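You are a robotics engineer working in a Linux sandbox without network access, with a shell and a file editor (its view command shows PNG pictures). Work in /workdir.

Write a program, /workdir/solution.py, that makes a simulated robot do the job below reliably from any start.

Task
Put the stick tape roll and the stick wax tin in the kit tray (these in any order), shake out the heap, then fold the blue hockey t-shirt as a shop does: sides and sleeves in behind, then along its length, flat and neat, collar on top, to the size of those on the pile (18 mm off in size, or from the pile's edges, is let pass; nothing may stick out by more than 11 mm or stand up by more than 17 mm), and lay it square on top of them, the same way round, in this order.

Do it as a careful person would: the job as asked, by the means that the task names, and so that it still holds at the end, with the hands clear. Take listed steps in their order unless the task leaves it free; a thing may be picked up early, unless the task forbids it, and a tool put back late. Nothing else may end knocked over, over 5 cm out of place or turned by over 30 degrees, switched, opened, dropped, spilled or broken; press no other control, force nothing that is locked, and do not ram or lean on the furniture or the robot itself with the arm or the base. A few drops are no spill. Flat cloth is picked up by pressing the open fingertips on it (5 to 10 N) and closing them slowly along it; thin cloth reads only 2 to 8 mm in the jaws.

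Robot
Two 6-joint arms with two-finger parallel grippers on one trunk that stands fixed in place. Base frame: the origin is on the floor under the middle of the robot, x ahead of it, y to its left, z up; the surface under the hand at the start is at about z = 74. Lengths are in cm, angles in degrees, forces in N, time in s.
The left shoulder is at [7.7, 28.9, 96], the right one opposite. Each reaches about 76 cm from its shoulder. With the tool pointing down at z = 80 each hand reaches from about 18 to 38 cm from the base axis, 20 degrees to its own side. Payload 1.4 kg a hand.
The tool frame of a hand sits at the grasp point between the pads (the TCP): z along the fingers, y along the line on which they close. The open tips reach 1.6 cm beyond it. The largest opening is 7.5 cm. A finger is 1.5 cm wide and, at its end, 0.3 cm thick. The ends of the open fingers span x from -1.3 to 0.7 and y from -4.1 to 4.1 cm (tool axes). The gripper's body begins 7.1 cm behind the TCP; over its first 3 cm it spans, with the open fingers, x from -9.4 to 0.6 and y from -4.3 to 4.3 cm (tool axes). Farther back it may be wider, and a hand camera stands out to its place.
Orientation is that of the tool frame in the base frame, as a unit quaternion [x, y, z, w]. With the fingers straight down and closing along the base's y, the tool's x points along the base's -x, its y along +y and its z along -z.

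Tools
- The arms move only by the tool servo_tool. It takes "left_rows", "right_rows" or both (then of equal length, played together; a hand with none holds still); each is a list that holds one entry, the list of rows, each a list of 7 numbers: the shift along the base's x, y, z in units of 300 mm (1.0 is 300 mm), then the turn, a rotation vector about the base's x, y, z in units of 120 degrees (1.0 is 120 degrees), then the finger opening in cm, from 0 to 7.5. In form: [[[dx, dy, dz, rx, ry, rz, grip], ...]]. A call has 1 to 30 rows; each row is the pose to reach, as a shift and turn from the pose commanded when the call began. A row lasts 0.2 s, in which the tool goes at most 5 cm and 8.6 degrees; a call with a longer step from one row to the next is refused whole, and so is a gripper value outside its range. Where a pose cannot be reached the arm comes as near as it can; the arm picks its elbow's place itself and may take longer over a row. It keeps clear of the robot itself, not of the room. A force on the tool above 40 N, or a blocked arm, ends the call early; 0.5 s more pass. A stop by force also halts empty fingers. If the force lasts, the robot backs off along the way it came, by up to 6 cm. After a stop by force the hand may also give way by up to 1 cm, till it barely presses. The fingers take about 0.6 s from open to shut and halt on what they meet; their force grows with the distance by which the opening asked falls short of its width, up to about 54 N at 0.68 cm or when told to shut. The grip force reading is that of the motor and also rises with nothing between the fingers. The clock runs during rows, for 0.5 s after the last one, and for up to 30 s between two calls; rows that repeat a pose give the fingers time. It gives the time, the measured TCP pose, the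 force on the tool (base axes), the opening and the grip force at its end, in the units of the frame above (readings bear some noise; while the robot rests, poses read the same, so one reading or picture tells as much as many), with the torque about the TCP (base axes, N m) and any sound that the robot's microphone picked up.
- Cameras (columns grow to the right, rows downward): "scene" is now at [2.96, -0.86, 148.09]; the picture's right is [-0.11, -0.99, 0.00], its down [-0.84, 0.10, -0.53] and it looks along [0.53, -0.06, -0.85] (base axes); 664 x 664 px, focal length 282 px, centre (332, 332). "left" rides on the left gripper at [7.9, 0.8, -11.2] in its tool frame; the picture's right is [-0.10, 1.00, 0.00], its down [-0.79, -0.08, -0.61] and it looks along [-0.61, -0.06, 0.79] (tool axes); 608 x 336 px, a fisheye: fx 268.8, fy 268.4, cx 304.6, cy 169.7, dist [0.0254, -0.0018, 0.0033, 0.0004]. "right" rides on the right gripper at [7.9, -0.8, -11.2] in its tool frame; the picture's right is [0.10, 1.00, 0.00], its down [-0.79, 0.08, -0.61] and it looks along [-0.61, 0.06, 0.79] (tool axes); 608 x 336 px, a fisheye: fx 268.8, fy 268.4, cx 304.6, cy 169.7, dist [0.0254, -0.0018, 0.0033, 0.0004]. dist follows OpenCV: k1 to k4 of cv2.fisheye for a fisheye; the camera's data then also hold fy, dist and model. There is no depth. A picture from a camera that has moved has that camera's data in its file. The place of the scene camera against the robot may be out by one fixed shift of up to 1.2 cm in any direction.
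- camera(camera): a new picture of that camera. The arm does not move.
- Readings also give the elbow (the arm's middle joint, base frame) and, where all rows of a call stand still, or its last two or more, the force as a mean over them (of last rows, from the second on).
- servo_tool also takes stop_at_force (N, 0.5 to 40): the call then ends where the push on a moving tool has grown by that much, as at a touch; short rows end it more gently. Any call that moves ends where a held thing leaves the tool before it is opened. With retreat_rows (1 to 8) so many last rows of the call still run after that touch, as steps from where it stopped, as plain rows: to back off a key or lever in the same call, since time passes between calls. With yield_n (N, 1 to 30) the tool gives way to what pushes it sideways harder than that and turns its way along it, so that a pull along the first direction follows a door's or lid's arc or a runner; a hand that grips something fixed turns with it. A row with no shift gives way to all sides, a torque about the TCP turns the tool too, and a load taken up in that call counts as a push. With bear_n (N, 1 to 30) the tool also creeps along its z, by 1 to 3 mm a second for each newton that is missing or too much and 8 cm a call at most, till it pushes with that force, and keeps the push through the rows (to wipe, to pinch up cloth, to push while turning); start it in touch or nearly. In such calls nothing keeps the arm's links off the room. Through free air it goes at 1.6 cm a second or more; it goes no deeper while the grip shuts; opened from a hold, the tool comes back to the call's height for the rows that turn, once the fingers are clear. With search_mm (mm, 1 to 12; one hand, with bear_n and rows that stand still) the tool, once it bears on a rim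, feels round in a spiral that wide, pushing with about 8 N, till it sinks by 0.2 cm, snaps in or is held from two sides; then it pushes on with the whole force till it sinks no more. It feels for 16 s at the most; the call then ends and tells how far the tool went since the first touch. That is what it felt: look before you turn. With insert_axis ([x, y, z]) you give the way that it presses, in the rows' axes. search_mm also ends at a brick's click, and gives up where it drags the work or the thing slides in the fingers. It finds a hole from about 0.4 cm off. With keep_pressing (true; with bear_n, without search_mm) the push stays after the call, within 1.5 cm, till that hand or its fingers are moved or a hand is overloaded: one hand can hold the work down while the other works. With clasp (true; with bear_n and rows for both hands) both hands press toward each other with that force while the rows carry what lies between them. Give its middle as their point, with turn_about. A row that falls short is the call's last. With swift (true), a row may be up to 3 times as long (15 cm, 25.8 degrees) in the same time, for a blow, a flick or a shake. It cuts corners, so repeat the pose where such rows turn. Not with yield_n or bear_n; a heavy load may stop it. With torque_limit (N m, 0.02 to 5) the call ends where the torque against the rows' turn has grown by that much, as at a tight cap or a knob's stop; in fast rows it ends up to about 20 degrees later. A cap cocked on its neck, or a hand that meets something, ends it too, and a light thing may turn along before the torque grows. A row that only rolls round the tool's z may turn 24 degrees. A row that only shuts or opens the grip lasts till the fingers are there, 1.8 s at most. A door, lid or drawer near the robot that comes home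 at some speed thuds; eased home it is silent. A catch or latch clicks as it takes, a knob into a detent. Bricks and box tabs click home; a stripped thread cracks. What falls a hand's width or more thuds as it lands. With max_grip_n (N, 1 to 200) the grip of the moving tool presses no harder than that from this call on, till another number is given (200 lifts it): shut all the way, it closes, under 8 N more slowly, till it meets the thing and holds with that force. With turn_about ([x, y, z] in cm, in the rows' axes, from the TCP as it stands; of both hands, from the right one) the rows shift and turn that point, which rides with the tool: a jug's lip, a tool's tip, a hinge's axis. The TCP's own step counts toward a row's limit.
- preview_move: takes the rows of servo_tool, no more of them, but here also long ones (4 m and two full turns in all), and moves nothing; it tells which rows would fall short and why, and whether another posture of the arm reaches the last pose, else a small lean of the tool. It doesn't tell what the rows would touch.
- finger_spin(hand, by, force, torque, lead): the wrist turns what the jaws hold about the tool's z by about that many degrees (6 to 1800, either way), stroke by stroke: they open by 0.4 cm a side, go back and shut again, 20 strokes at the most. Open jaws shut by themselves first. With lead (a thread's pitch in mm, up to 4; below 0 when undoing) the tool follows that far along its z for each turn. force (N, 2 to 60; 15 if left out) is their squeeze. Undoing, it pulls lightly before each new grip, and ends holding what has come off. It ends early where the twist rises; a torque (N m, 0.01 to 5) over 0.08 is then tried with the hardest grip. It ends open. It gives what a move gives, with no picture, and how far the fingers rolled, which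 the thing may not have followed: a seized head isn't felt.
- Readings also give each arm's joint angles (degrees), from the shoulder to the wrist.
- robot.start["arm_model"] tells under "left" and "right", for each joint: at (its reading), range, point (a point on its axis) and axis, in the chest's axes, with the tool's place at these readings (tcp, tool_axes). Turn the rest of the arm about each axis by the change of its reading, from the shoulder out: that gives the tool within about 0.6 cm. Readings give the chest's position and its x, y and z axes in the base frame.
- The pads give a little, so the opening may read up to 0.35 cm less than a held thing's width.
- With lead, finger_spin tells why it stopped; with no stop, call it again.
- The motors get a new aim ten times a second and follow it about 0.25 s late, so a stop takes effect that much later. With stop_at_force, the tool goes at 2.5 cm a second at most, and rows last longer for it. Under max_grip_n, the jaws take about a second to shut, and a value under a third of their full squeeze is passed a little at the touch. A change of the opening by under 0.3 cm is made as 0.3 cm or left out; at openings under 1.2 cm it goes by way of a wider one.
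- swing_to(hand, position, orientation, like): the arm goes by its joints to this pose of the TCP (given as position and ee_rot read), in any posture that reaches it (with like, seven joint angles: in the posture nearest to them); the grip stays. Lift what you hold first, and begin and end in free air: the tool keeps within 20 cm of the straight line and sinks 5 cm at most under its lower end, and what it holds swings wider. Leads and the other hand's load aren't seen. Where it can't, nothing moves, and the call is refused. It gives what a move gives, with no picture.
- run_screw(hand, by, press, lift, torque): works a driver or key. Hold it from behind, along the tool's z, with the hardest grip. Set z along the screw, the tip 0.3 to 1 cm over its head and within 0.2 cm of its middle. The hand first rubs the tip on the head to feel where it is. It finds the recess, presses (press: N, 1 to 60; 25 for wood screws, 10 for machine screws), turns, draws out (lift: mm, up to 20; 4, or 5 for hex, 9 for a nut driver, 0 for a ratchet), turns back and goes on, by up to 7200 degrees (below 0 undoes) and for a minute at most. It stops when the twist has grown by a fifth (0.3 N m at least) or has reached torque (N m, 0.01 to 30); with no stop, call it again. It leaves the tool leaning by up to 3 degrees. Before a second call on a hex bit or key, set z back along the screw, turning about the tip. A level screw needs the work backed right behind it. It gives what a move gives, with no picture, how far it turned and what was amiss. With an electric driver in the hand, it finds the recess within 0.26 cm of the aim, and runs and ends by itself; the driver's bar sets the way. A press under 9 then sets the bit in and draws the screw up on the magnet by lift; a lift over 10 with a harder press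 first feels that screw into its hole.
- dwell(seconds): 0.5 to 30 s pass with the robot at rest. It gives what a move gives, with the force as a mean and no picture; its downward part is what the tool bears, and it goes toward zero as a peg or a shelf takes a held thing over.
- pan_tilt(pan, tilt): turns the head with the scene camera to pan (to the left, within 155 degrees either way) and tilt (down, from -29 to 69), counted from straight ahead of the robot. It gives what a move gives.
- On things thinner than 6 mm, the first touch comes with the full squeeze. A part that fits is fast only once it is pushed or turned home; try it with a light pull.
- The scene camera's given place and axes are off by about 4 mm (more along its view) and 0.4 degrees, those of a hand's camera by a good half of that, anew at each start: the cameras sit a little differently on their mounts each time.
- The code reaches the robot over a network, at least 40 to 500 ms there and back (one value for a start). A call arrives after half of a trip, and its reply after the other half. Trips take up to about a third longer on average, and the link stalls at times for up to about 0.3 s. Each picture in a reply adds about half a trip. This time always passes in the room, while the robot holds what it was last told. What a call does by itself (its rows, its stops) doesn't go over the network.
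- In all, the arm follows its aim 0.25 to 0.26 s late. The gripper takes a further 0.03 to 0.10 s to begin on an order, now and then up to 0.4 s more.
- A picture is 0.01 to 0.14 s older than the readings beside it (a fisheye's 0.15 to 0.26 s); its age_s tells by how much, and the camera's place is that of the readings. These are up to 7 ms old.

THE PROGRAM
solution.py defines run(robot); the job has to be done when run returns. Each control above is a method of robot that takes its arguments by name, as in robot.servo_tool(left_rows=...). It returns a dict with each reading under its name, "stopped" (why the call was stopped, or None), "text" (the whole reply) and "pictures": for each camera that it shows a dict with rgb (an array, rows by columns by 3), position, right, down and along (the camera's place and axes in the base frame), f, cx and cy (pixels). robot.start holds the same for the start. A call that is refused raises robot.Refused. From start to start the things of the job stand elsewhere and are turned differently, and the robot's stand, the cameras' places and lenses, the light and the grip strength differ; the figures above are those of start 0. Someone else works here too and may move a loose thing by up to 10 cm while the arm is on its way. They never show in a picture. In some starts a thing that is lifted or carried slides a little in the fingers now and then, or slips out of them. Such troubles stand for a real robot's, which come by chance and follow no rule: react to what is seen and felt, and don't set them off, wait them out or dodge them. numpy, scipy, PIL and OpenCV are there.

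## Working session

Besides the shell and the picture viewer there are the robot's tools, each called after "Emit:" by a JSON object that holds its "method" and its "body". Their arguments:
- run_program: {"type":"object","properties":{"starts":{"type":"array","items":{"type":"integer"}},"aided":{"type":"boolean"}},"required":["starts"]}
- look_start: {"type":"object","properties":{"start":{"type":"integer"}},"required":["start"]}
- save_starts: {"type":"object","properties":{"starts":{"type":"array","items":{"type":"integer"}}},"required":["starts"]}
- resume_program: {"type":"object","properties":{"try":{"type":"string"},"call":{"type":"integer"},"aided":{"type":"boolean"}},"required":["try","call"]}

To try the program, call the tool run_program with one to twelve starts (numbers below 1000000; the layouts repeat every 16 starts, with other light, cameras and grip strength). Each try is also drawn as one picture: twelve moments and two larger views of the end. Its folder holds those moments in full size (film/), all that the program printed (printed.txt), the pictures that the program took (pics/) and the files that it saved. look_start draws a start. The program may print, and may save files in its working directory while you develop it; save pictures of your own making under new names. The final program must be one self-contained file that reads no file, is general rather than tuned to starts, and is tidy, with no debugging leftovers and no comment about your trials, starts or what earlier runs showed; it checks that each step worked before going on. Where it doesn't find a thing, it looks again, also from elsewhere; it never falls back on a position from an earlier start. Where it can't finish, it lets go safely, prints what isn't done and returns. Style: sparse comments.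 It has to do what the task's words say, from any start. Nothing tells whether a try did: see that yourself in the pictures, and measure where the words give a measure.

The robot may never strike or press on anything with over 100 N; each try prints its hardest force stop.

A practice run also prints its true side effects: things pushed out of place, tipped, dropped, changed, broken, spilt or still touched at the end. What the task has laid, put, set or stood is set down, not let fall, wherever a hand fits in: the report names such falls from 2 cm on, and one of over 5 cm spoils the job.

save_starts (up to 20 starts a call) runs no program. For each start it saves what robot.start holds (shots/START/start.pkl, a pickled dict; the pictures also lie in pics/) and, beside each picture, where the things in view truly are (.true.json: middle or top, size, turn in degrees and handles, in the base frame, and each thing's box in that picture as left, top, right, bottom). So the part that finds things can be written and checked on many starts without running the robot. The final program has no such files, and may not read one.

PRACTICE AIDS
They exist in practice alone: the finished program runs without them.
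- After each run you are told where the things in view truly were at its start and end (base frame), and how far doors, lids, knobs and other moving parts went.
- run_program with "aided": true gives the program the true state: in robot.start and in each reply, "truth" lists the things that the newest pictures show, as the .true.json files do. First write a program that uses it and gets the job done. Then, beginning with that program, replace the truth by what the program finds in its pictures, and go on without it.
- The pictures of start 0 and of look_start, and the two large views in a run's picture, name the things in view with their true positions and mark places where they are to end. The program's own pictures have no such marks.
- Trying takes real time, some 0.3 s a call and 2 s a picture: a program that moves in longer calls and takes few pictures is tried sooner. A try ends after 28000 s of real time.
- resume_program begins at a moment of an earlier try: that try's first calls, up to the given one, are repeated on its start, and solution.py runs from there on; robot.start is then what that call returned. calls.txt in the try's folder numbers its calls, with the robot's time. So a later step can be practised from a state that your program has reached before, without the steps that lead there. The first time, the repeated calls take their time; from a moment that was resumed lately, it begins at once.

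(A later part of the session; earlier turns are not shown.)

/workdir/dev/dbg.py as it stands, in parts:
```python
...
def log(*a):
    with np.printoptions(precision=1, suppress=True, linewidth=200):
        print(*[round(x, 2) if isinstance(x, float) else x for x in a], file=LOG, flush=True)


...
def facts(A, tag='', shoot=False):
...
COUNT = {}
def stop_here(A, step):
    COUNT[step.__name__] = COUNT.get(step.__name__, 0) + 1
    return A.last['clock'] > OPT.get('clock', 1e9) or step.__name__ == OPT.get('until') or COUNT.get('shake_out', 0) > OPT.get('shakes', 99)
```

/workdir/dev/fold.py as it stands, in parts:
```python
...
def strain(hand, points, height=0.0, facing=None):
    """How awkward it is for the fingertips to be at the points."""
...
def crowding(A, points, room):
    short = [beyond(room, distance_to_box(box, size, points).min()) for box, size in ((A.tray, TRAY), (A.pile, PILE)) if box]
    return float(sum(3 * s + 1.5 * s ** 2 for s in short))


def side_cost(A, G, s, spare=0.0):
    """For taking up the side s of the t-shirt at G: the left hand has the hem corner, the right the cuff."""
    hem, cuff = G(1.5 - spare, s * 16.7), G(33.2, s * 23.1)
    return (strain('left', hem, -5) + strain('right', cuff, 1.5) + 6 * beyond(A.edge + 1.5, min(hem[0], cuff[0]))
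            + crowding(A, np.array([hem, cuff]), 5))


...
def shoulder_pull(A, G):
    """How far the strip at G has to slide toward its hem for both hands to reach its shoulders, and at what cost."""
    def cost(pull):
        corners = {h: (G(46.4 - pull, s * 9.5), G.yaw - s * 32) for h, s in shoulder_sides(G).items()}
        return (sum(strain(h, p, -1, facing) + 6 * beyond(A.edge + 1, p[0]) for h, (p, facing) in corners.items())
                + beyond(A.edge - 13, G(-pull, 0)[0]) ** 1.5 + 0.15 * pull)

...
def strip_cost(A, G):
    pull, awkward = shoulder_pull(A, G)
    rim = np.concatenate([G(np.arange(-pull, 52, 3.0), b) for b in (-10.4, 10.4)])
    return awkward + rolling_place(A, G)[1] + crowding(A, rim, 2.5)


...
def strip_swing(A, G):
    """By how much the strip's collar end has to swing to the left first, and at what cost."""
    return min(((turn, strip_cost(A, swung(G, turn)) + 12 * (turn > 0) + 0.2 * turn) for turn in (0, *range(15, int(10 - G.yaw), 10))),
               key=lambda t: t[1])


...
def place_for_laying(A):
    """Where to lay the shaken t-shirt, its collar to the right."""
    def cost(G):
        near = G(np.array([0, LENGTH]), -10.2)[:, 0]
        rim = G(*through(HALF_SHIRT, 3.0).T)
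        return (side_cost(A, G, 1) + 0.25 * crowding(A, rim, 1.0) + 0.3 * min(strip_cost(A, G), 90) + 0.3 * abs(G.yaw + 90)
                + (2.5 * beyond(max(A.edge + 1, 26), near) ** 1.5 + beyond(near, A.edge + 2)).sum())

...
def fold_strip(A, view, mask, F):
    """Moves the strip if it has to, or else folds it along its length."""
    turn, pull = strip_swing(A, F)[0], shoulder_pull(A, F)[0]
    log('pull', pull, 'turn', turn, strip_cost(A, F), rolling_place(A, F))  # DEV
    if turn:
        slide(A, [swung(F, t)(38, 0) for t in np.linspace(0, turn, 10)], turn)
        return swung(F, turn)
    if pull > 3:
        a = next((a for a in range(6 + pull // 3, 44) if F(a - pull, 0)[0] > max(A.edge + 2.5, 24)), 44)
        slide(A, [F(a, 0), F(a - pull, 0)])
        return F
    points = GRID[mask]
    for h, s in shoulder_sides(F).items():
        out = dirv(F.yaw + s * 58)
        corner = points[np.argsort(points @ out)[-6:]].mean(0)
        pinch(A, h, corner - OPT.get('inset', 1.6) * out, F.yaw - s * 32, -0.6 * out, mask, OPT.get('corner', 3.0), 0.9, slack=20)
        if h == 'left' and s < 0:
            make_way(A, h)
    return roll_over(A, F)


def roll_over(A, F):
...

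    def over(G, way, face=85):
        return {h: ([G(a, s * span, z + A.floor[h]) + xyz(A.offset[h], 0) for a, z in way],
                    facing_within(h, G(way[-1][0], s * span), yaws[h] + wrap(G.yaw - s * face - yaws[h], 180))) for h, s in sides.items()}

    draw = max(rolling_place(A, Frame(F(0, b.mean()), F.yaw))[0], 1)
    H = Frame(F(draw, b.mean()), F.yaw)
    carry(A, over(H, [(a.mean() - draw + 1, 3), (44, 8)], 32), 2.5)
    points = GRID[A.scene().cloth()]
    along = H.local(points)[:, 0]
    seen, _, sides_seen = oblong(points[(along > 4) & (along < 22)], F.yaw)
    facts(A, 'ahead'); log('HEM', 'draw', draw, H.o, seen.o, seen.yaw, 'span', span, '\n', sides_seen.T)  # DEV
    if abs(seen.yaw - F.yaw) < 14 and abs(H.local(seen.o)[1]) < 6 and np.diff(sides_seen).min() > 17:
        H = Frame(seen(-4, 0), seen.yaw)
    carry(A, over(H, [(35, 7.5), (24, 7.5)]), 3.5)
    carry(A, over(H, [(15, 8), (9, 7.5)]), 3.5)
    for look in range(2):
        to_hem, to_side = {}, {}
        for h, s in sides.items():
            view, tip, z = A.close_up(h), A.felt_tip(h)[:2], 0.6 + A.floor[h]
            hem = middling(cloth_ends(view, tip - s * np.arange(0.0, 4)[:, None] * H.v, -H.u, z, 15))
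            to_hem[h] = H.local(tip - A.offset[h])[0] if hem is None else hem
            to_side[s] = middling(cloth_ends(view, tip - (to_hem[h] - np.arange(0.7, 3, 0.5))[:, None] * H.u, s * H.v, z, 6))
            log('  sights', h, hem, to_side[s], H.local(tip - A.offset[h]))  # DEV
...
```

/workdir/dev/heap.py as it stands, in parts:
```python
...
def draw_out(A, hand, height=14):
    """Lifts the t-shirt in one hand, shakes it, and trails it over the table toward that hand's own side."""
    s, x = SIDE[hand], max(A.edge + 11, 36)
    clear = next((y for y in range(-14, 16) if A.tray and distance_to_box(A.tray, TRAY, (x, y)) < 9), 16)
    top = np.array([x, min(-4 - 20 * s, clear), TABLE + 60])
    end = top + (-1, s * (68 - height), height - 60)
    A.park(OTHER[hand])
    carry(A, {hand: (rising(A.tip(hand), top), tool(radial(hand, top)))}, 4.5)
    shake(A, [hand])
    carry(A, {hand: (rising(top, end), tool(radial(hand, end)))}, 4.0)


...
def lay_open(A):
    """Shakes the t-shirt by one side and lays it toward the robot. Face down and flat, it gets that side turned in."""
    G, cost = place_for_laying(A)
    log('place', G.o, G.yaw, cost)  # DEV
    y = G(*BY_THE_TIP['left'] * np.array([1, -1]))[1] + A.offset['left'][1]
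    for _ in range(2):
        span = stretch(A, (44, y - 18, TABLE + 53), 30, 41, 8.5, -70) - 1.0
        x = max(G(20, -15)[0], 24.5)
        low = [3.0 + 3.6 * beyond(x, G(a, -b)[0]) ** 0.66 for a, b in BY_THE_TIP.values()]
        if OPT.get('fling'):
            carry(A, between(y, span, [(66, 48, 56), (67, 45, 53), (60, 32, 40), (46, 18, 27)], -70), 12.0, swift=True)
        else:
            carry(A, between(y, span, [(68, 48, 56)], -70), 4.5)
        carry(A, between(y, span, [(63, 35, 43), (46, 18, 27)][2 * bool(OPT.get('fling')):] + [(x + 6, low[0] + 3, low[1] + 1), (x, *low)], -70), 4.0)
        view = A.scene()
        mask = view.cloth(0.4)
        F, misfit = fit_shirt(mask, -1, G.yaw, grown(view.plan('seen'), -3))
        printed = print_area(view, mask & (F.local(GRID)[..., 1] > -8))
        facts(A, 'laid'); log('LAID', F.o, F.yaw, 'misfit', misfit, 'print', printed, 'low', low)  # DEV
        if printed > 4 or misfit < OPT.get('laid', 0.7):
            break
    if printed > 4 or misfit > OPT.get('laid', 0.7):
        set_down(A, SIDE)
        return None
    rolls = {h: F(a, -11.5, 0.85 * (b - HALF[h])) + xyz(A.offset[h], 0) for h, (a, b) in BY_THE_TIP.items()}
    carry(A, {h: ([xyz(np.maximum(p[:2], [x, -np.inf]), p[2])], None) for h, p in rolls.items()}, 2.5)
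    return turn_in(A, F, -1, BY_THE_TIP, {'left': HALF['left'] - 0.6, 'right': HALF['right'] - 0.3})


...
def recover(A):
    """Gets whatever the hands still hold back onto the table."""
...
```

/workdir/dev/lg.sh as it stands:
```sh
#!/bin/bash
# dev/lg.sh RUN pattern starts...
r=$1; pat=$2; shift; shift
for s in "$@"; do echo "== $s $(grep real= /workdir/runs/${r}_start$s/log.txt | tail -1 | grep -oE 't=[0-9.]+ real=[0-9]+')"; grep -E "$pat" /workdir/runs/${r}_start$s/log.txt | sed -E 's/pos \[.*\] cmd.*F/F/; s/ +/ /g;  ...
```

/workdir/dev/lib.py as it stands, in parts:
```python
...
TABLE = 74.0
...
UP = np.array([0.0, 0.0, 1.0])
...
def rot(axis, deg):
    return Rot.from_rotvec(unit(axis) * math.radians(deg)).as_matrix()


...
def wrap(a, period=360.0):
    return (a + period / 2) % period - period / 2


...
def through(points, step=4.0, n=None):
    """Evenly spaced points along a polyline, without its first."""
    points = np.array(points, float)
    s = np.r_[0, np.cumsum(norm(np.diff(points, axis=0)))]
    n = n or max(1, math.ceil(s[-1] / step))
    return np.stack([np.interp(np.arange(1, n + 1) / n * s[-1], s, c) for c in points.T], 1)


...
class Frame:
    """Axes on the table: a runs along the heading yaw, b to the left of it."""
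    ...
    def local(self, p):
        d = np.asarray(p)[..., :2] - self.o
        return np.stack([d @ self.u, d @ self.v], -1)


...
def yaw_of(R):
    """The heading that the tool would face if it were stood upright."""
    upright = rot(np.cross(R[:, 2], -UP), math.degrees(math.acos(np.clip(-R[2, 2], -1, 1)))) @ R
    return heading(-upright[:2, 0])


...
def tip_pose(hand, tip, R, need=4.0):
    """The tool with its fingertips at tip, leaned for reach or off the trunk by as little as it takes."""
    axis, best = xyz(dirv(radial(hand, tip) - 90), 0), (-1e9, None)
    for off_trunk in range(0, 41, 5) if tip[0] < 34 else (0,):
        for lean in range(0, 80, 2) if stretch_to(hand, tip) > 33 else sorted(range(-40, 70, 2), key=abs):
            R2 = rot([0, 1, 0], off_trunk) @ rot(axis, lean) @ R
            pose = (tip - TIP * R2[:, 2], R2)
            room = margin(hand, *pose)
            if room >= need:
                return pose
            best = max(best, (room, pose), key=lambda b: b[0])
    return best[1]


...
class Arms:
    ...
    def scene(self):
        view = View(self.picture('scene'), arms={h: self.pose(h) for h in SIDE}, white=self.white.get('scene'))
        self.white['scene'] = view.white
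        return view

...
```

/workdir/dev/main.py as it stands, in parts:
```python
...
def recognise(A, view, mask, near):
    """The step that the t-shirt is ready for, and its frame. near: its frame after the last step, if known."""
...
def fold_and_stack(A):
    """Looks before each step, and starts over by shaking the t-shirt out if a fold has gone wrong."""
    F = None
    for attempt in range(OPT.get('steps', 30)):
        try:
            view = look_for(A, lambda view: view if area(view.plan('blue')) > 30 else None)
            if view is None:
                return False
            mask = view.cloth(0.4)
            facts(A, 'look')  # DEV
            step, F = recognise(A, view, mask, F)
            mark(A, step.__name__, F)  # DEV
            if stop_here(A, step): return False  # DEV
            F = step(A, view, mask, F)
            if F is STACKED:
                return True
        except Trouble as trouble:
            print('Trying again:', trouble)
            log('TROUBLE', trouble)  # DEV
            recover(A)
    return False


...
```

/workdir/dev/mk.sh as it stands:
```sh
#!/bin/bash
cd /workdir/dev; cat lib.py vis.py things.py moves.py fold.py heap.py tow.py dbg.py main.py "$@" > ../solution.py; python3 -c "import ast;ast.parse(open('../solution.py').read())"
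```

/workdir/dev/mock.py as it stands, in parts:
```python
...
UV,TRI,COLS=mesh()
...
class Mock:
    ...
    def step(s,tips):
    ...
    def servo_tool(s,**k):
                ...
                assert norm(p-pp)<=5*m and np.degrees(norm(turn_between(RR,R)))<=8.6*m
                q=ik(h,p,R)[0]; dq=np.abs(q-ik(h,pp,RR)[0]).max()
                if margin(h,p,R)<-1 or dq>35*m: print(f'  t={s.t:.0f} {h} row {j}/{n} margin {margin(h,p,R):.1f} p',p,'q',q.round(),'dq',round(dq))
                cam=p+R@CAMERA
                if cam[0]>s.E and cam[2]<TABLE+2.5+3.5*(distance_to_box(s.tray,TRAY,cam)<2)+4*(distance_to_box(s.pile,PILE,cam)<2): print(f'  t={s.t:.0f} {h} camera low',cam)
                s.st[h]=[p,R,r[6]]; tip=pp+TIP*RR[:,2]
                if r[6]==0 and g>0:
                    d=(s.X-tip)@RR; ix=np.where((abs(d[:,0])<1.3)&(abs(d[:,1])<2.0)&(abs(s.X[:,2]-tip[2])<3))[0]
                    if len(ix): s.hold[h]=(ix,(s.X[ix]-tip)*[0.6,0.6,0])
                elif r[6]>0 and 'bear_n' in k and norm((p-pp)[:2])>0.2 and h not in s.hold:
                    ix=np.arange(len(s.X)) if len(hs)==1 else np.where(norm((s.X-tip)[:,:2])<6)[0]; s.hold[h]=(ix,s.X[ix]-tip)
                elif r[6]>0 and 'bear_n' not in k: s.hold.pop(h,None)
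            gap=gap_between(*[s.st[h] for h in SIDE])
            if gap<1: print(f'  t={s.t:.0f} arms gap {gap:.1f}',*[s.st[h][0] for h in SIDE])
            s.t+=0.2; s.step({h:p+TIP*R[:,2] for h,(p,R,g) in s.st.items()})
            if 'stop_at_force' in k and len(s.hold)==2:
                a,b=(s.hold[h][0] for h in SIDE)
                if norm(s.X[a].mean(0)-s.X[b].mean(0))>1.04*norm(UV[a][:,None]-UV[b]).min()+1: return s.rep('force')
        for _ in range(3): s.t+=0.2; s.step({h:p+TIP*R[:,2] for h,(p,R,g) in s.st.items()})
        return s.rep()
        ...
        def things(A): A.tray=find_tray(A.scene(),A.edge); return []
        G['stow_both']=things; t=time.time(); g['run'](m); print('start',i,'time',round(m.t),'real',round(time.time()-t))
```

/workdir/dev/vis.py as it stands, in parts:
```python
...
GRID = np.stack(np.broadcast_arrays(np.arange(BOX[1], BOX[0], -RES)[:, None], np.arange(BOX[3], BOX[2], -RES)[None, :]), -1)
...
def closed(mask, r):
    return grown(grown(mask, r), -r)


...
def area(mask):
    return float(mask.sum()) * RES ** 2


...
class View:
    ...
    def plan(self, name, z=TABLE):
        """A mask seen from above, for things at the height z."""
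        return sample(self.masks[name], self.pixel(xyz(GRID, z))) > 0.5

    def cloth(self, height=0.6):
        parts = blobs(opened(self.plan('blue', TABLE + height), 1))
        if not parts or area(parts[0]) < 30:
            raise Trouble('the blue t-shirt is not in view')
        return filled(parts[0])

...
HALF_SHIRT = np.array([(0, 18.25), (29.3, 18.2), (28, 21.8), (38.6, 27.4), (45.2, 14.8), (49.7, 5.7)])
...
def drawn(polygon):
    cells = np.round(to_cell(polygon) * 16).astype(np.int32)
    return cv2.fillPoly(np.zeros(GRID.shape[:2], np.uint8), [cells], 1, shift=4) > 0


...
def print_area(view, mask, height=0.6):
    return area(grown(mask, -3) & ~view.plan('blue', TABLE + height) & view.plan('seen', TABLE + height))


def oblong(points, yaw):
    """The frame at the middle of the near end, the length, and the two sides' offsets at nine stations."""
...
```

View /workdir/v/a.png

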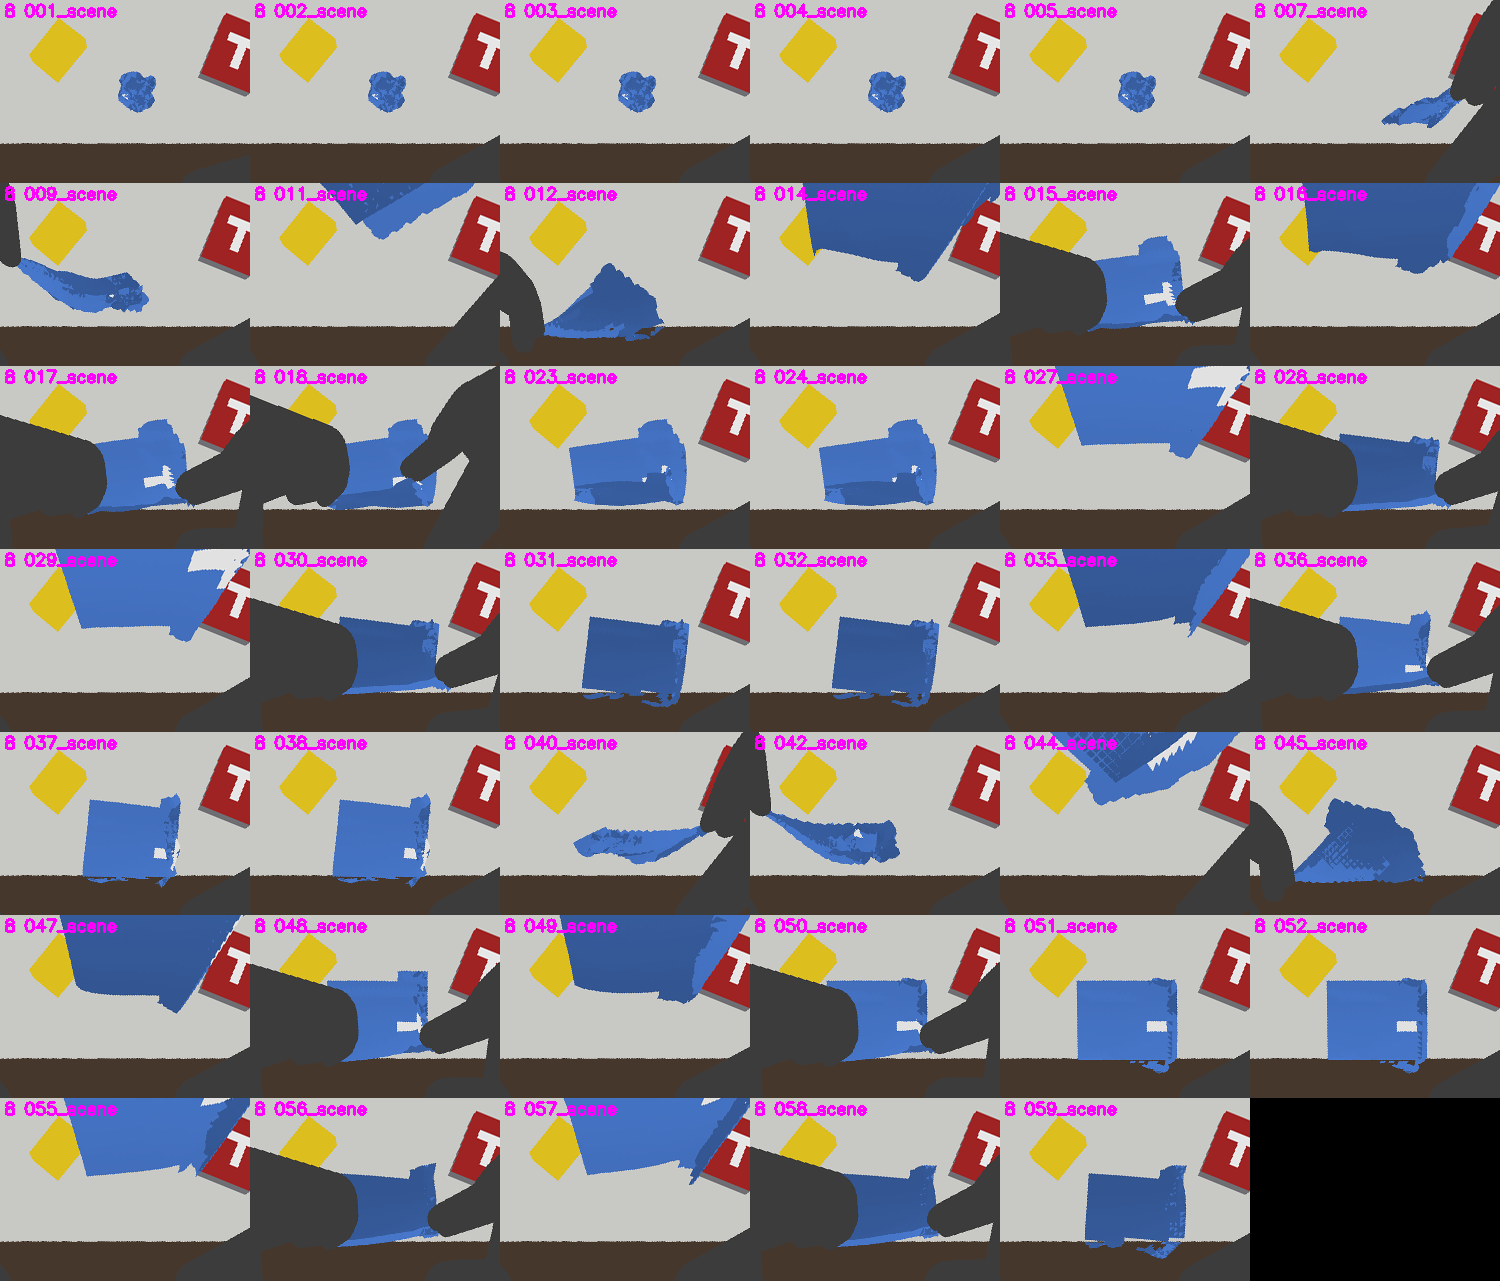

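```bash
cd /workdir; grep -h "FIT" runs/020_start*/log.txt runs/014_start*/log.txt | cut -c1-80; cat > dev/sub.py <<'E'
def sub(p,a,b,n=1):
    p='/workdir/dev/'+p
    s=open(p).read(); assert s.count(a)>=1,(p,a); open(p,'w').write(s.replace(a,b) if n==0 else s.replace(a,b,n))
E
cd dev; python3 - <<'E'
from sub import sub
sub('lib.py','range(0, 80, 2) if stretch_to','range(0, 96, 2) if stretch_to')
sub('heap.py',"min(-4 - 20 * s, clear)","min(-17 * s, clear)")
sub('heap.py',"print_area(view, mask & (F.local(GRID)[..., 1] > -8))","print_area(view, closed(mask, 14) & drawn(F(np.array([12, 42, 42, 12]), np.array([-9, -9, 9, 9]))))")
sub('mock.py',"        if r>1:\n","""        if 'INIT' in os.environ:
            class A: edge,tray,pile=s.E+1,s.tray,s.pile
            G,c=place_for_laying(A); print('lay',G.o,G.yaw,c,strip_swing(A,G),shoulder_pull(A,G)); b=UV[:,1].copy(); s.G=G
            b=np.where(b<-10.1,-20.2-b,b)
            if os.environ['INIT']=='strip': b=np.where(UV[:,1]>10.1,20.2-b,b)
            s.X=G(UV[:,0],b,0.2); s.order=(b!=UV[:,1])*0.1
        elif r>1:
""")
sub('mock.py',"        G['stow_both']=things;","        G['OPT']['hint']=getattr(m,'G',None); G['stow_both']=things;")
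sub('main.py',"    F = None\n","    F = None\n    F = OPT.get('hint')  # DEV\n")
sub('mock.py',"s.hold[h]=(ix,s.X[ix]-tip)\n","s.hold[h]=(ix,s.X[ix]-tip)\n                if r[6]>0 and h in s.hold and 'bear_n' in k: s.hold[h]=(s.hold[h][0],s.hold[h][1]@rot(UP,wrap(yaw_of(R)-yaw_of(RR))).T)\n")
sub('dbg.py',"COUNT[step.__name__] = COUNT.get(step.__name__, 0) + 1","COUNT[step.__name__] = COUNT.get(step.__name__, 0) + 1")
E
cd ..; cat > dev/o2.py <<'E'


OPT = dict(truth=True, clock=420, shakes=0)
E
dev/mk.sh o2.py; export MODS='lib vis things moves fold dbg'; (INIT=strip timeout 550 python3 dev/mock.py 0 5 6 > /tmp/m8.txt 2>&1 &) ; INIT=strip timeout 550 python3 dev/mock.py 8 10 13 14 | tail -50; cat /tmp/m8.txt | tail -50;  W=190 dev/lg.sh mock '!|Error|TROUBLE|room|place|flap|first|OBLONG|pull|HEM|PACKET|END|back|DONE|File' 0 5 6 8 10 13 14
```

```text
FIT 0 [ 25.3 -21.1] -2.0 0.24159525
FIT 1 [26.4 -0.9] -7.0 0.6476071
FIT 0 [ 25.9 -16.4] -2.5 0.20272851
FIT 0 [ 23.4 -22. ] -1.5 0.41283774
FIT 1 [24.8 -5. ] -10.0 0.2533033
FIT 0 [ 19.  -32.1] -2.0 0.26630178
FIT 1 [24.3 -6.3] -10.0 0.30428216
FIT 0 [ 25.9 -15. ] -4.0 0.21333504
FIT 0 [ 23.6 -21.7] -4.25 0.3589711
FIT 1 [24.5 -2.3] -1.25 0.54637545
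FIT 0 [ 27.1 -28.6] 0.0 0.2499529
FIT 1 [29.7 -4. ] -19.5 0.3077447
FIT 0 [ 25.3 -21.1] -2.0 0.24374849
FIT 1 [25.7 -3.2] -4.25 0.45112076
FIT 0 [ 25.8 -16.5] -2.25 0.20071435
FIT 0 [ 23.5 -21.4] -3.0 0.5895182
FIT 1 [31.8 -5.3] -30.0 0.97533774
FIT 0 [ 22.6 -17.7] 0.0 0.23718505
FIT 1 [23.7 -3. ] -3.5 0.3271322
lay [38.5  6.2] -89.0 7.808206658470963 (0, np.float64(2.696878907793337)) (20, np.float64(3.0))
Trying again: the blue t-shirt is not in view
Trying again: the blue t-shirt is not in view
start 8 time 95 real 7
lay [40.  16.2] -92.0 39.04412310300786 (85, np.float64(31.34)) (8, np.float64(1.2))
Trying again: the cloth is out of reach
Trying again: the cloth is out of reach
Trying again: the cloth is out of reach
Trying again: the cloth is out of reach
Trying again: the cloth is out of reach
Trying again: the cloth is out of reach
Trying again: the cloth is out of reach
Trying again: the cloth is out of reach
Trying again: the cloth is out of reach
Trying again: the cloth is out of reach
Trying again: the cloth is out of reach
Trying again: the cloth is out of reach
Trying again: the cloth is out of reach
Trying again: the cloth is out of reach
Trying again: the cloth is out of reach
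Trying again: the cloth is out of reach
Trying again: the cloth is out of reach
Trying again: the cloth is out of reach
Trying again: the cloth is out of reach
Trying again: the cloth is out of reach
Trying again: the cloth is out of reach
Trying again: the cloth is out of reach
Trying again: the cloth is out of reach
Trying again: the cloth is out of reach
Trying again: the cloth is out of reach
Trying again: the cloth is out of reach
Trying again: the cloth is out of reach
Trying again: the cloth is out of reach
Trying again: the cloth is out of reach
Trying again: the cloth is out of reach
start 10 time 33 real 13
lay [38.8 22.2] -90.0 1.7053058449716394 (0, np.float64(0.5228346531360513)) (2, np.float64(0.40283465313605127))
Trying again: the blue t-shirt is not in view
Trying again: the blue t-shirt is not in view
Trying again: the blue t-shirt is not in view
start 13 time 124 real 10
lay [38.8 23.8] -90.0 17.123797428469704 (0, np.float64(1.1802751574233248)) (2, np.float64(0.3))
Trying again: the blue t-shirt is not in view
Trying again: the blue t-shirt is not in view
start 14 time 83 real 6
lay [39.5 21.5] -90.0 23.792786707027908 (0, np.float64(7.58032743940001)) (4, np.float64(0.6))
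Trying again: the blue t-shirt is not in view
Trying again: the blue t-shirt is not in view
Trying again: the blue t-shirt is not in view
start 0 time 150 real 12
lay [40.2 19. ] -90.0 0.7500920294300969 (0, np.float64(1.0095947797671376)) (6, np.float64(0.9495947797671376))
Trying again: the blue t-shirt is not in view
Trying again: the blue t-shirt is not in view
start 5 time 94 real 7
lay [38.2  3.8] -89.0 13.573804015978581 (0, np.float64(3.700407653130794)) (22, np.float64(3.736286321495963))
Trying again: the blue t-shirt is not in view
Trying again: the blue t-shirt is not in view
Trying again: the blue t-shirt is not in view
start 6 time 151 real 12
== 0 t=127.6 real=10
OBLONG [39.1 21.5] -89.97 48.5 print 0.0 
pull 4 turn 0 5.21 (4, np.float64(0.12))
OBLONG [39.1 26.8] -89.92 48.26 print 0.0 
pull 0 turn 0 3.32 (10, np.float64(0.3))
TROUBLE the blue t-shirt is not in view
OBLONG [37.6 16.8] -88.92 45.89 print 0.0 
pull 6 turn 0 6.33 (0, np.float64(1.08))
OBLONG [37.3 24.2] -88.81 45.55 print 0.0 
pull 0 turn 0 6.03 (8, np.float64(1.41))
TROUBLE the blue t-shirt is not in view
OBLONG [36.7 18.2] -89.73 45.75 print 0.0 
pull 4 turn 0 15.78 (2, np.float64(2.21))
OBLONG [36.7 23.5] -90.05 45.75 print 0.0 
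pull 0 turn 0 16.51 (6, np.float64(2.31))
TROUBLE the blue t-shirt is not in view
OBLONG [40. 38.] -90.35 45.03 print 0.0 
DONE False
== 5 t=83.2 real=7
OBLONG [40.4 19.5] -90.0 48.5 print 0.0 
pull 6 turn 0 1.02 (4, np.float64(0.12))
OBLONG [40.4 27. ] -90.1 48.5 print 0.0 
pull 0 turn 0 0.3 (10, np.float64(0.3))
TROUBLE the blue t-shirt is not in view
OBLONG [39. 17.2] -89.24 45.68 print 0.0 
pull 6 turn 0 4.37 (2, np.float64(0.64))
OBLONG [39. 24.6] -89.28 45.63 print 0.0 
pull 0 turn 0 3.52 (10, np.float64(0.81))
TROUBLE the blue t-shirt is not in view
OBLONG [37.7 15.7] -89.5 43.72 print 0.0 
DONE False
== 6 t=129.4 real=10
OBLONG [37.3 2.7] -88.92 48.26 print 0.0 
pull 22 turn 0 3.24 (-16, np.float64(-0.07))
OBLONG [36.9 25.9] -89.08 48.17 print 0.0 
pull 0 turn 0 1.25 (8, np.float64(0.61))
TROUBLE the blue t-shirt is not in view
OBLONG [35.5 17.5] -88.05 45.72 print 0.0 
pull 4 turn 0 8.2 (4, np.float64(2.10))
OBLONG [35.3 22.9] -88.03 45.65 print 0.0 
pull 0 turn 0 7.7 (10, np.float64(2.21))
TROUBLE the blue t-shirt is not in view
OBLONG [34.6 15. ] -88.3 45.71 print 0.0 
pull 8 turn 0 17.39 (-4, np.float64(3.51))
OBLONG [34.5 24.3] -89.04 45.69 print 0.0 
pull 0 turn 0 19.75 (6, np.float64(4.51))
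TROUBLE the blue t-shirt is not in view
OBLONG [38.4 39.6] -91.77 48.1 print 0.25 
DONE False
== 8 t=83.8 real=7
OBLONG [39.2 7. ] -89.0 48.3 print 0.0 
pull 18 turn 0 2.47 (-10, np.float64(-0.23))
OBLONG [38.9 26.3] -89.02 48.26 print 0.0 
pull 0 turn 0 0.36 (10, np.float64(0.35))
TROUBLE the blue t-shirt is not in view
OBLONG [37.9 18.7] -88.49 45.62 print 0.0 
pull 4 turn 0 3.63 (4, np.float64(1.05))
OBLONG [37.8 24.1] -88.49 45.58 print 0.0 
pull 0 turn 0 3.26 (8, np.float64(1.18))
TROUBLE the blue t-shirt is not in view
OBLONG [36.2 13.5] -87.98 43.99 print 0.0 
DONE False
== 10 
OBLONG [40.2 16.6] -91.75 48.33 print 0.0 
pull 8 turn 85 123.22 (0, np.float64(0.0))
TROUBLE the cloth is out of reach
OBLONG [40.2 16.6] -91.75 48.33 print 0.0 
pull 8 turn 85 123.22 (0, np.float64(0.0))
TROUBLE the cloth is out of reach
OBLONG [40.2 16.6] -91.75 48.33 print 0.0 
pull 8 turn 85 123.22 (0, np.float64(0.0))
TROUBLE the cloth is out of reach
OBLONG [40.2 16.6] -91.75 48.33 print 0.0 
pull 8 turn 85 123.22 (0, np.float64(0.0))
TROUBLE the cloth is out of reach
OBLONG [40.2 16.6] -91.75 48.33 print 0.0 
pull 8 turn 85 123.22 (0, np.float64(0.0))
TROUBLE the cloth is out of reach
OBLONG [40.2 16.6] -91.75 48.33 print 0.0 
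pull 8 turn 85 123.22 (0, np.float64(0.0))
TROUBLE the cloth is out of reach
OBLONG [40.2 16.6] -91.75 48.33 print 0.0 
pull 8 turn 85 123.22 (0, np.float64(0.0))
TROUBLE the cloth is out of reach
OBLONG [40.2 16.6] -91.75 48.33 print 0.0 
pull 8 turn 85 123.22 (0, np.float64(0.0))
TROUBLE the cloth is out of reach
OBLONG [40.2 16.6] -91.75 48.33 print 0.0 
pull 8 turn 85 123.22 (0, np.float64(0.0))
TROUBLE the cloth is out of reach
OBLONG [40.2 16.6] -91.75 48.33 print 0.0 
pull 8 turn 85 123.22 (0, np.float64(0.0))
TROUBLE the cloth is out of reach
OBLONG [40.2 16.6] -91.75 48.33 print 0.0 
pull 8 turn 85 123.22 (0, np.float64(0.0))
TROUBLE the cloth is out of reach
OBLONG [40.2 16.6] -91.75 48.33 print 0.0 
pull 8 turn 85 123.22 (0, np.float64(0.0))
TROUBLE the cloth is out of reach
OBLONG [40.2 16.6] -91.75 48.33 print 0.0 
pull 8 turn 85 123.22 (0, np.float64(0.0))
TROUBLE the cloth is out of reach
OBLONG [40.2 16.6] -91.75 48.33 print 0.0 
pull 8 turn 85 123.22 (0, np.float64(0.0))
TROUBLE the cloth is out of reach
OBLONG [40.2 16.6] -91.75 48.33 print 0.0 
pull 8 turn 85 123.22 (0, np.float64(0.0))
TROUBLE the cloth is out of reach
OBLONG [40.2 16.6] -91.75 48.33 print 0.0 
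pull 8 turn 85 123.22 (0, np.float64(0.0))
TROUBLE the cloth is out of reach
OBLONG [40.2 16.6] -91.75 48.33 print 0.0 
pull 8 turn 85 123.22 (0, np.float64(0.0))
TROUBLE the cloth is out of reach
OBLONG [40.2 16.6] -91.75 48.33 print 0.0 
pull 8 turn 85 123.22 (0, np.float64(0.0))
TROUBLE the cloth is out of reach
OBLONG [40.2 16.6] -91.75 48.33 print 0.0 
pull 8 turn 85 123.22 (0, np.float64(0.0))
TROUBLE the cloth is out of reach
OBLONG [40.2 16.6] -91.75 48.33 print 0.0 
pull 8 turn 85 123.22 (0, np.float64(0.0))
TROUBLE the cloth is out of reach
OBLONG [40.2 16.6] -91.75 48.33 print 0.0 
pull 8 turn 85 123.22 (0, np.float64(0.0))
TROUBLE the cloth is out of reach
OBLONG [40.2 16.6] -91.75 48.33 print 0.0 
pull 8 turn 85 123.22 (0, np.float64(0.0))
TROUBLE the cloth is out of reach
OBLONG [40.2 16.6] -91.75 48.33 print 0.0 
pull 8 turn 85 123.22 (0, np.float64(0.0))
TROUBLE the cloth is out of reach
OBLONG [40.2 16.6] -91.75 48.33 print 0.0 
pull 8 turn 85 123.22 (0, np.float64(0.0))
TROUBLE the cloth is out of reach
OBLONG [40.2 16.6] -91.75 48.33 print 0.0 
pull 8 turn 85 123.22 (0, np.float64(0.0))
TROUBLE the cloth is out of reach
OBLONG [40.2 16.6] -91.75 48.33 print 0.0 
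pull 8 turn 85 123.22 (0, np.float64(0.0))
TROUBLE the cloth is out of reach
OBLONG [40.2 16.6] -91.75 48.33 print 0.0 
pull 8 turn 85 123.22 (0, np.float64(0.0))
TROUBLE the cloth is out of reach
OBLONG [40.2 16.6] -91.75 48.33 print 0.0 
pull 8 turn 85 123.22 (0, np.float64(0.0))
TROUBLE the cloth is out of reach
OBLONG [40.2 16.6] -91.75 48.33 print 0.0 
pull 8 turn 85 123.22 (0, np.float64(0.0))
TROUBLE the cloth is out of reach
OBLONG [40.2 16.6] -91.75 48.33 print 0.0 
pull 8 turn 85 123.22 (0, np.float64(0.0))
TROUBLE the cloth is out of reach
DONE False
== 13 t=113.4 real=10
OBLONG [37.3 23.8] -89.9 48.26 print 0.0 
pull 0 turn 0 0.16 (4, np.float64(0.15))
TROUBLE the blue t-shirt is not in view
OBLONG [36.6 18.7] -90.39 46.25 print 0.0 
pull 4 turn 0 3.62 (0, np.float64(0.31))
OBLONG [36.7 24. ] -90.47 46.0 print 0.0 
pull 0 turn 0 2.81 (6, np.float64(0.19))
TROUBLE the blue t-shirt is not in view
OBLONG [36.4 17.8] -89.68 45.03 print 0.0 
pull 4 turn 0 1.4 (2, np.float64(0.17))
OBLONG [36.4 23.3] -89.73 45.02 print 0.0 
pull 0 turn 0 1.27 (6, np.float64(0.33))
TROUBLE the blue t-shirt is not in view
OBLONG [37.4 16.2] -90.69 43.46 print 0.0 
DONE False
== 14 t=72.4 real=6
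OBLONG [38.1 24. ] -90.08 48.26 print 0.0 
pull 0 turn 0 0.18 (6, np.float64(0.18))
TROUBLE the blue t-shirt is not in view
OBLONG [37.1 18.3] -90.13 45.74 print 0.0 
pull 4 turn 0 7.16 (2, np.float64(0.57))
OBLONG [37.1 23.7] -90.08 45.74 print 0.0 
pull 0 turn 0 6.42 (8, np.float64(0.74))
TROUBLE the blue t-shirt is not in view
OBLONG [36.1 16.8] -90.36 43.98 print 0.0 
DONE False
```

```bash
cd /workdir/dev; python3 - <<'E'
from sub import sub
sub('fold.py',"strain('left', hem, -5)","strain('left', hem, np.interp(hem[0], (30, 50), (-5, 0)))")
sub('fold.py',"** 1.5 + 0.15 * pull)","** 1.5 + 0.15 * pull + 2 * (pull > 0))")
sub('fold.py',"    if pull > 3:","    if pull:")
sub('fold.py',"""        rim = G(*through(HALF_SHIRT, 3.0).T)
        return (side_cost(A, G, 1) + 0.25 * crowding(A, rim, 1.0) + 0.3 * min(strip_cost(A, G), 90) + 0.3 * abs(G.yaw + 90)
""","""        rim = through(HALF_SHIRT, 3.0).T
        return (side_cost(A, G, 1) + 0.25 * crowding(A, G(*rim), 1.0) + 2 * crowding(A, G(rim[0], np.minimum(rim[1], 10.2)), 1.5)
                + 0.3 * min(strip_cost(A, G), 90) + 0.3 * abs(G.yaw + 90)
""")
sub('fold.py',"""    points = GRID[A.scene().cloth()]
    along = H.local(points)[:, 0]
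    seen, _, sides_seen = oblong(points[(along > 4) & (along < 22)], F.yaw)
    facts(A, 'ahead'); log('HEM', 'draw', draw, H.o, seen.o, seen.yaw, 'span', span, '\\n', sides_seen.T)  # DEV
    if abs(seen.yaw - F.yaw) < 14 and abs(H.local(seen.o)[1]) < 6 and np.diff(sides_seen).min() > 17:
        H = Frame(seen(-4, 0), seen.yaw)
""","""    lower = A.scene().plan('blue', TABLE + 0.6) & drawn(H(np.array([4, 22, 22, 4]), np.array([-18, -18, 18, 18])))
    facts(A, 'ahead'); log('HEM', 'draw', draw, H.o, H.yaw, 'span', span, area(lower))  # DEV
    if area(lower) > 320:
        seen = oblong(GRID[lower], F.yaw)[0]
        log('HEM', seen.o, seen.yaw)  # DEV
        if abs(seen.yaw - F.yaw) < 14 and abs(H.local(seen.o)[1]) < 6:
            H = Frame(seen(-4, 0), seen.yaw)
""")
sub('main.py',"    F = None\n","    F, failures = None, 0\n")
sub('main.py',"            step, F = recognise(A, view, mask, F)\n","            step, F = recognise(A, view, mask, F) if failures < 3 else (shake_out, None)\n")
sub('main.py',"            F = step(A, view, mask, F)\n","            F, failures = step(A, view, mask, F), 0\n")
sub('main.py',"            recover(A)\n","            failures += 1\n            recover(A)\n")
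sub('mock.py',"(s.X[ix]-tip)*[0.6,0.6,0])","(s.X[ix]-tip)*[0.9,0.9,0])")
E
cd ..; cat > dev/o2.py <<'E'


OPT = dict(truth=True, clock=420, shakes=0, wide=28)
E
dev/mk.sh o2.py; export MODS='lib vis things moves fold dbg'; (INIT=strip timeout 550 python3 dev/mock.py 0 5 6 > /tmp/m8.txt 2>&1 &) ; INIT=strip timeout 550 python3 dev/mock.py 8 10 13 14 | tail -50; cat /tmp/m8.txt | tail -50;  W=190 dev/lg.sh mock '!|Error|TROUBLE|room|place|flap|first|OBLONG|pull|HEM|PACKET|END|back|DONE|File' 0 5 6 8 10 13 14
```

```text
lay [39.   4.8] -90.0 1.8392135954999556 (0, np.float64(4.64)) (20, np.float64(5.0))
start 8 time 112 real 10
lay [36.  -7.8] -90.0 38.018230093018936 (95, np.float64(55.45979952550826)) (34, np.float64(7.1))
start 10 time 98 real 9
lay [38.8  4. ] -90.0 1.9112135954999556 (0, np.float64(4.88)) (22, np.float64(5.3))
start 13 time 106 real 9
lay [38.8 -1.5] -89.0 5.912436143088044 (0, np.float64(6.630088174065046)) (26, np.float64(6.078607152791178))
start 14 time 109 real 9
lay [38.5 15.2] -88.0 24.389971865112926 (0, np.float64(6.566982774130199)) (10, np.float64(3.5))
start 0 time 105 real 9
lay [40.2 19. ] -90.0 1.3500920294300969 (0, np.float64(3.0095947797671374)) (6, np.float64(2.9495947797671374))
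start 5 time 111 real 10
lay [39.8  3. ] -90.0 1.464 (0, np.float64(4.88)) (22, np.float64(5.3))
start 6 time 105 real 9
== 0 t=95.4 real=9
OBLONG [38.1 15.2] -87.97 48.33 print 0.0 
pull 10 turn 0 4.95 (-2, np.float64(0.51))
OBLONG [37.7 26.5] -88.02 48.14 print 0.0 
pull 0 turn 0 1.36 (10, np.float64(0.84))
HEM draw 10 [37.9 17. ] -88.02 span 8.48 0.0
OBLONG [36.2 -5.8] 87.48 23.32 print 35.5 
PACKET [36.2 -5.8] 87.48 [23.3 20.3] print 35.12 pile [ 48.5 -54. ] -5.95 
back 26 [50, 52, 42, 33, 24, 14, 11, 12, 40, 117]
OBLONG [ 34.9 -32.9] 86.78 23.3 print 37.0 
PACKET [ 34.9 -32.9] 86.77 [23.3 20.6] print 36.31 pile [ 48.5 -54. ] -5.95 
back 0 [0, 26, 95, 211, 339, 348, 336, 184, 80, 24]
END [1.6 0.4] 5.75 0.7
DONE True
== 5 t=100.6 real=10
OBLONG [40.4 19.5] -90.0 48.5 print 0.0 
pull 6 turn 0 3.02 (4, np.float64(0.12))
OBLONG [40.4 27. ] -90.1 48.5 print 0.0 
pull 0 turn 0 0.3 (10, np.float64(0.3))
HEM draw 10 [40. 17.1] -90.1 span 8.46 1.62
OBLONG [40.1 -4.8] 93.19 22.44 print 38.69 
PACKET [40.3 -4.9] 93.36 [22.6 20.3] print 37.56 pile [ 57.1 -68. ] -3.27 
back 30 [39, 55, 52, 44, 33, 23, 14, 12, 13, 14]
OBLONG [ 42.2 -36.5] 93.75 23.2 print 38.0 
PACKET [ 42.2 -36.5] 93.75 [23.2 20.3] print 36.81 pile [ 57.1 -68. ] -3.27 
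back 0 [0, 7, 8, 9, 33, 105, 225, 364, 392, 344]
END [-1.9 0.1] 19.94 0.4
DONE True
== 6 t=95.6 real=9
OBLONG [38.7 2. ] -89.78 48.23 print 0.0 
pull 22 turn 0 4.89 (-16, np.float64(-0.48))
OBLONG [38.7 25.2] -89.97 48.5 print 0.0 
pull 0 turn 0 0.24 (8, np.float64(0.24))
HEM draw 8 [38.8 17.3] -89.97 span 8.45 9.06
OBLONG [37.7 -5.8] 89.95 23.0 print 42.0 
PACKET [37.7 -5.8] 89.95 [23. 20.5] print 41.19 pile [ 51.9 -63.8] 2.25 
back 6 [15, 7, 8, 9, 10, 10, 11, 12, 13, 14]
OBLONG [ 37.7 -13.3] 89.79 23.0 print 43.44 
PACKET [ 37.7 -13.3] 89.79 [23. 20.5] print 42.31 pile [ 51.9 -63.8] 2.25 
back 0 [0, 7, 8, 9, 10, 10, 11, 12, 13, 49]
END [ 0.2 -1. ] 11.37 0.74
DONE True
== 8 t=100.6 real=10
OBLONG [39.7 5.5] -89.95 48.25 print 0.0 
pull 20 turn 0 4.64 (-12, np.float64(-0.36))
OBLONG [39.7 26.8] -89.95 48.25 print 0.0 
pull 0 turn 0 0.35 (10, np.float64(0.3))
HEM draw 10 [39. 17.1] -89.95 span 8.54 0.0
OBLONG [38.8 -5.2] 91.47 22.83 print 44.56 
PACKET [38.8 -5.2] 91.47 [22.8 20.5] print 43.62 pile [ 61.2 -54.9] -22.18 
back 26 [44, 50, 41, 32, 25, 15, 11, 12, 21, 40]
OBLONG [ 39.7 -32.4] 92.07 23.04 print 44.19 
PACKET [ 39.7 -32.4] 92.07 [23. 20.5] print 43.44 pile [ 61.2 -54.9] -22.18 
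back 0 [0, 13, 33, 58, 92, 134, 184, 151, 66, 22]
END [ 0.9 -0.8] -8.0 0.6
DONE True
== 10 t=89.2 real=10
OBLONG [36.3 -7.2] -89.9 48.51 print 0.06 
pull 32 turn 95 111.48 (-28, np.float64(-0.84))
OBLONG [ 26.5 -16.9] 5.0 48.36 print 0.88 
pull 18 turn 0 39.36 (-2, np.float64(0.35))
OBLONG [ 26.2 -16.8] 4.86 29.48 print 0.06 
pull 0 turn 0 37.71 (18, np.float64(1.70))
HEM draw 16 [ 23.1 -17.3] 4.86 span 8.45 374.75
HEM [ 26.8 -16. ] 3.72
OBLONG [ 45.8 -13.8] 186.88 23.64 print 28.38 
PACKET [ 45.8 -13.8] 186.65 [23.7 20.4] print 28.25 pile [ 42.8 -70. ] -25.38 
back 0 [84, 134, 161, 190, 131, 96, 118, 174, 255, 336]
END [1.2 1. ] 3.87 0.31
DONE True
== 13 t=95.6 real=9
OBLONG [37.3 5.8] -89.85 48.51 print 0.0 
pull 18 turn 0 4.53 (-14, np.float64(-0.42))
OBLONG [37.3 25. ] -90.05 48.25 print 0.0 
pull 0 turn 0 0.18 (6, np.float64(0.18))
HEM draw 6 [37.6 19.4] -90.05 span 8.55 0.25
OBLONG [36.5 -3.2] 89.84 23.49 print 44.69 
PACKET [36.5 -3.2] 89.84 [23.5 20. ] print 43.75 pile [ 54.1 -61.3] -22.18 
back 14 [33, 24, 12, 9, 10, 10, 11, 12, 13, 14]
OBLONG [ 36.4 -18.5] 89.74 23.49 print 43.62 
PACKET [ 36.4 -18.5] 89.74 [23.5 20.3] print 42.62 pile [ 54.1 -61.3] -22.18 
back 0 [0, 7, 8, 9, 10, 10, 33, 75, 108, 148]
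END [-1.7 0.9] 2.0 0.51
DONE True
== 14 t=99.6 real=9
OBLONG [38. -0.8] -89.04 48.23 print 0.0 
pull 26 turn 0 5.42 (-20, np.float64(-0.47))
OBLONG [37.6 26.4] -88.95 48.41 print 0.0 
pull 0 turn 0 0.32 (8, np.float64(0.32))
HEM draw 8 [37.6 18.5] -88.95 span 8.55 0.5
OBLONG [36.7 -4.8] 90.31 23.48 print 50.06 
PACKET [36.7 -4.8] 90.31 [23.5 20.5] print 48.81 pile [ 46.5 -73.4] -5.94 
back 14 [31, 27, 16, 9, 10, 10, 11, 12, 13, 14]
OBLONG [ 36.8 -20.1] 90.36 23.52 print 48.31 
PACKET [ 36.8 -20.1] 90.36 [23.5 20.5] print 47.69 pile [ 46.5 -73.4] -5.94 
back 0 [0, 7, 8, 9, 10, 10, 11, 12, 13, 21]
END [0.4 2.2] 6.37 0.45
DONE True
```

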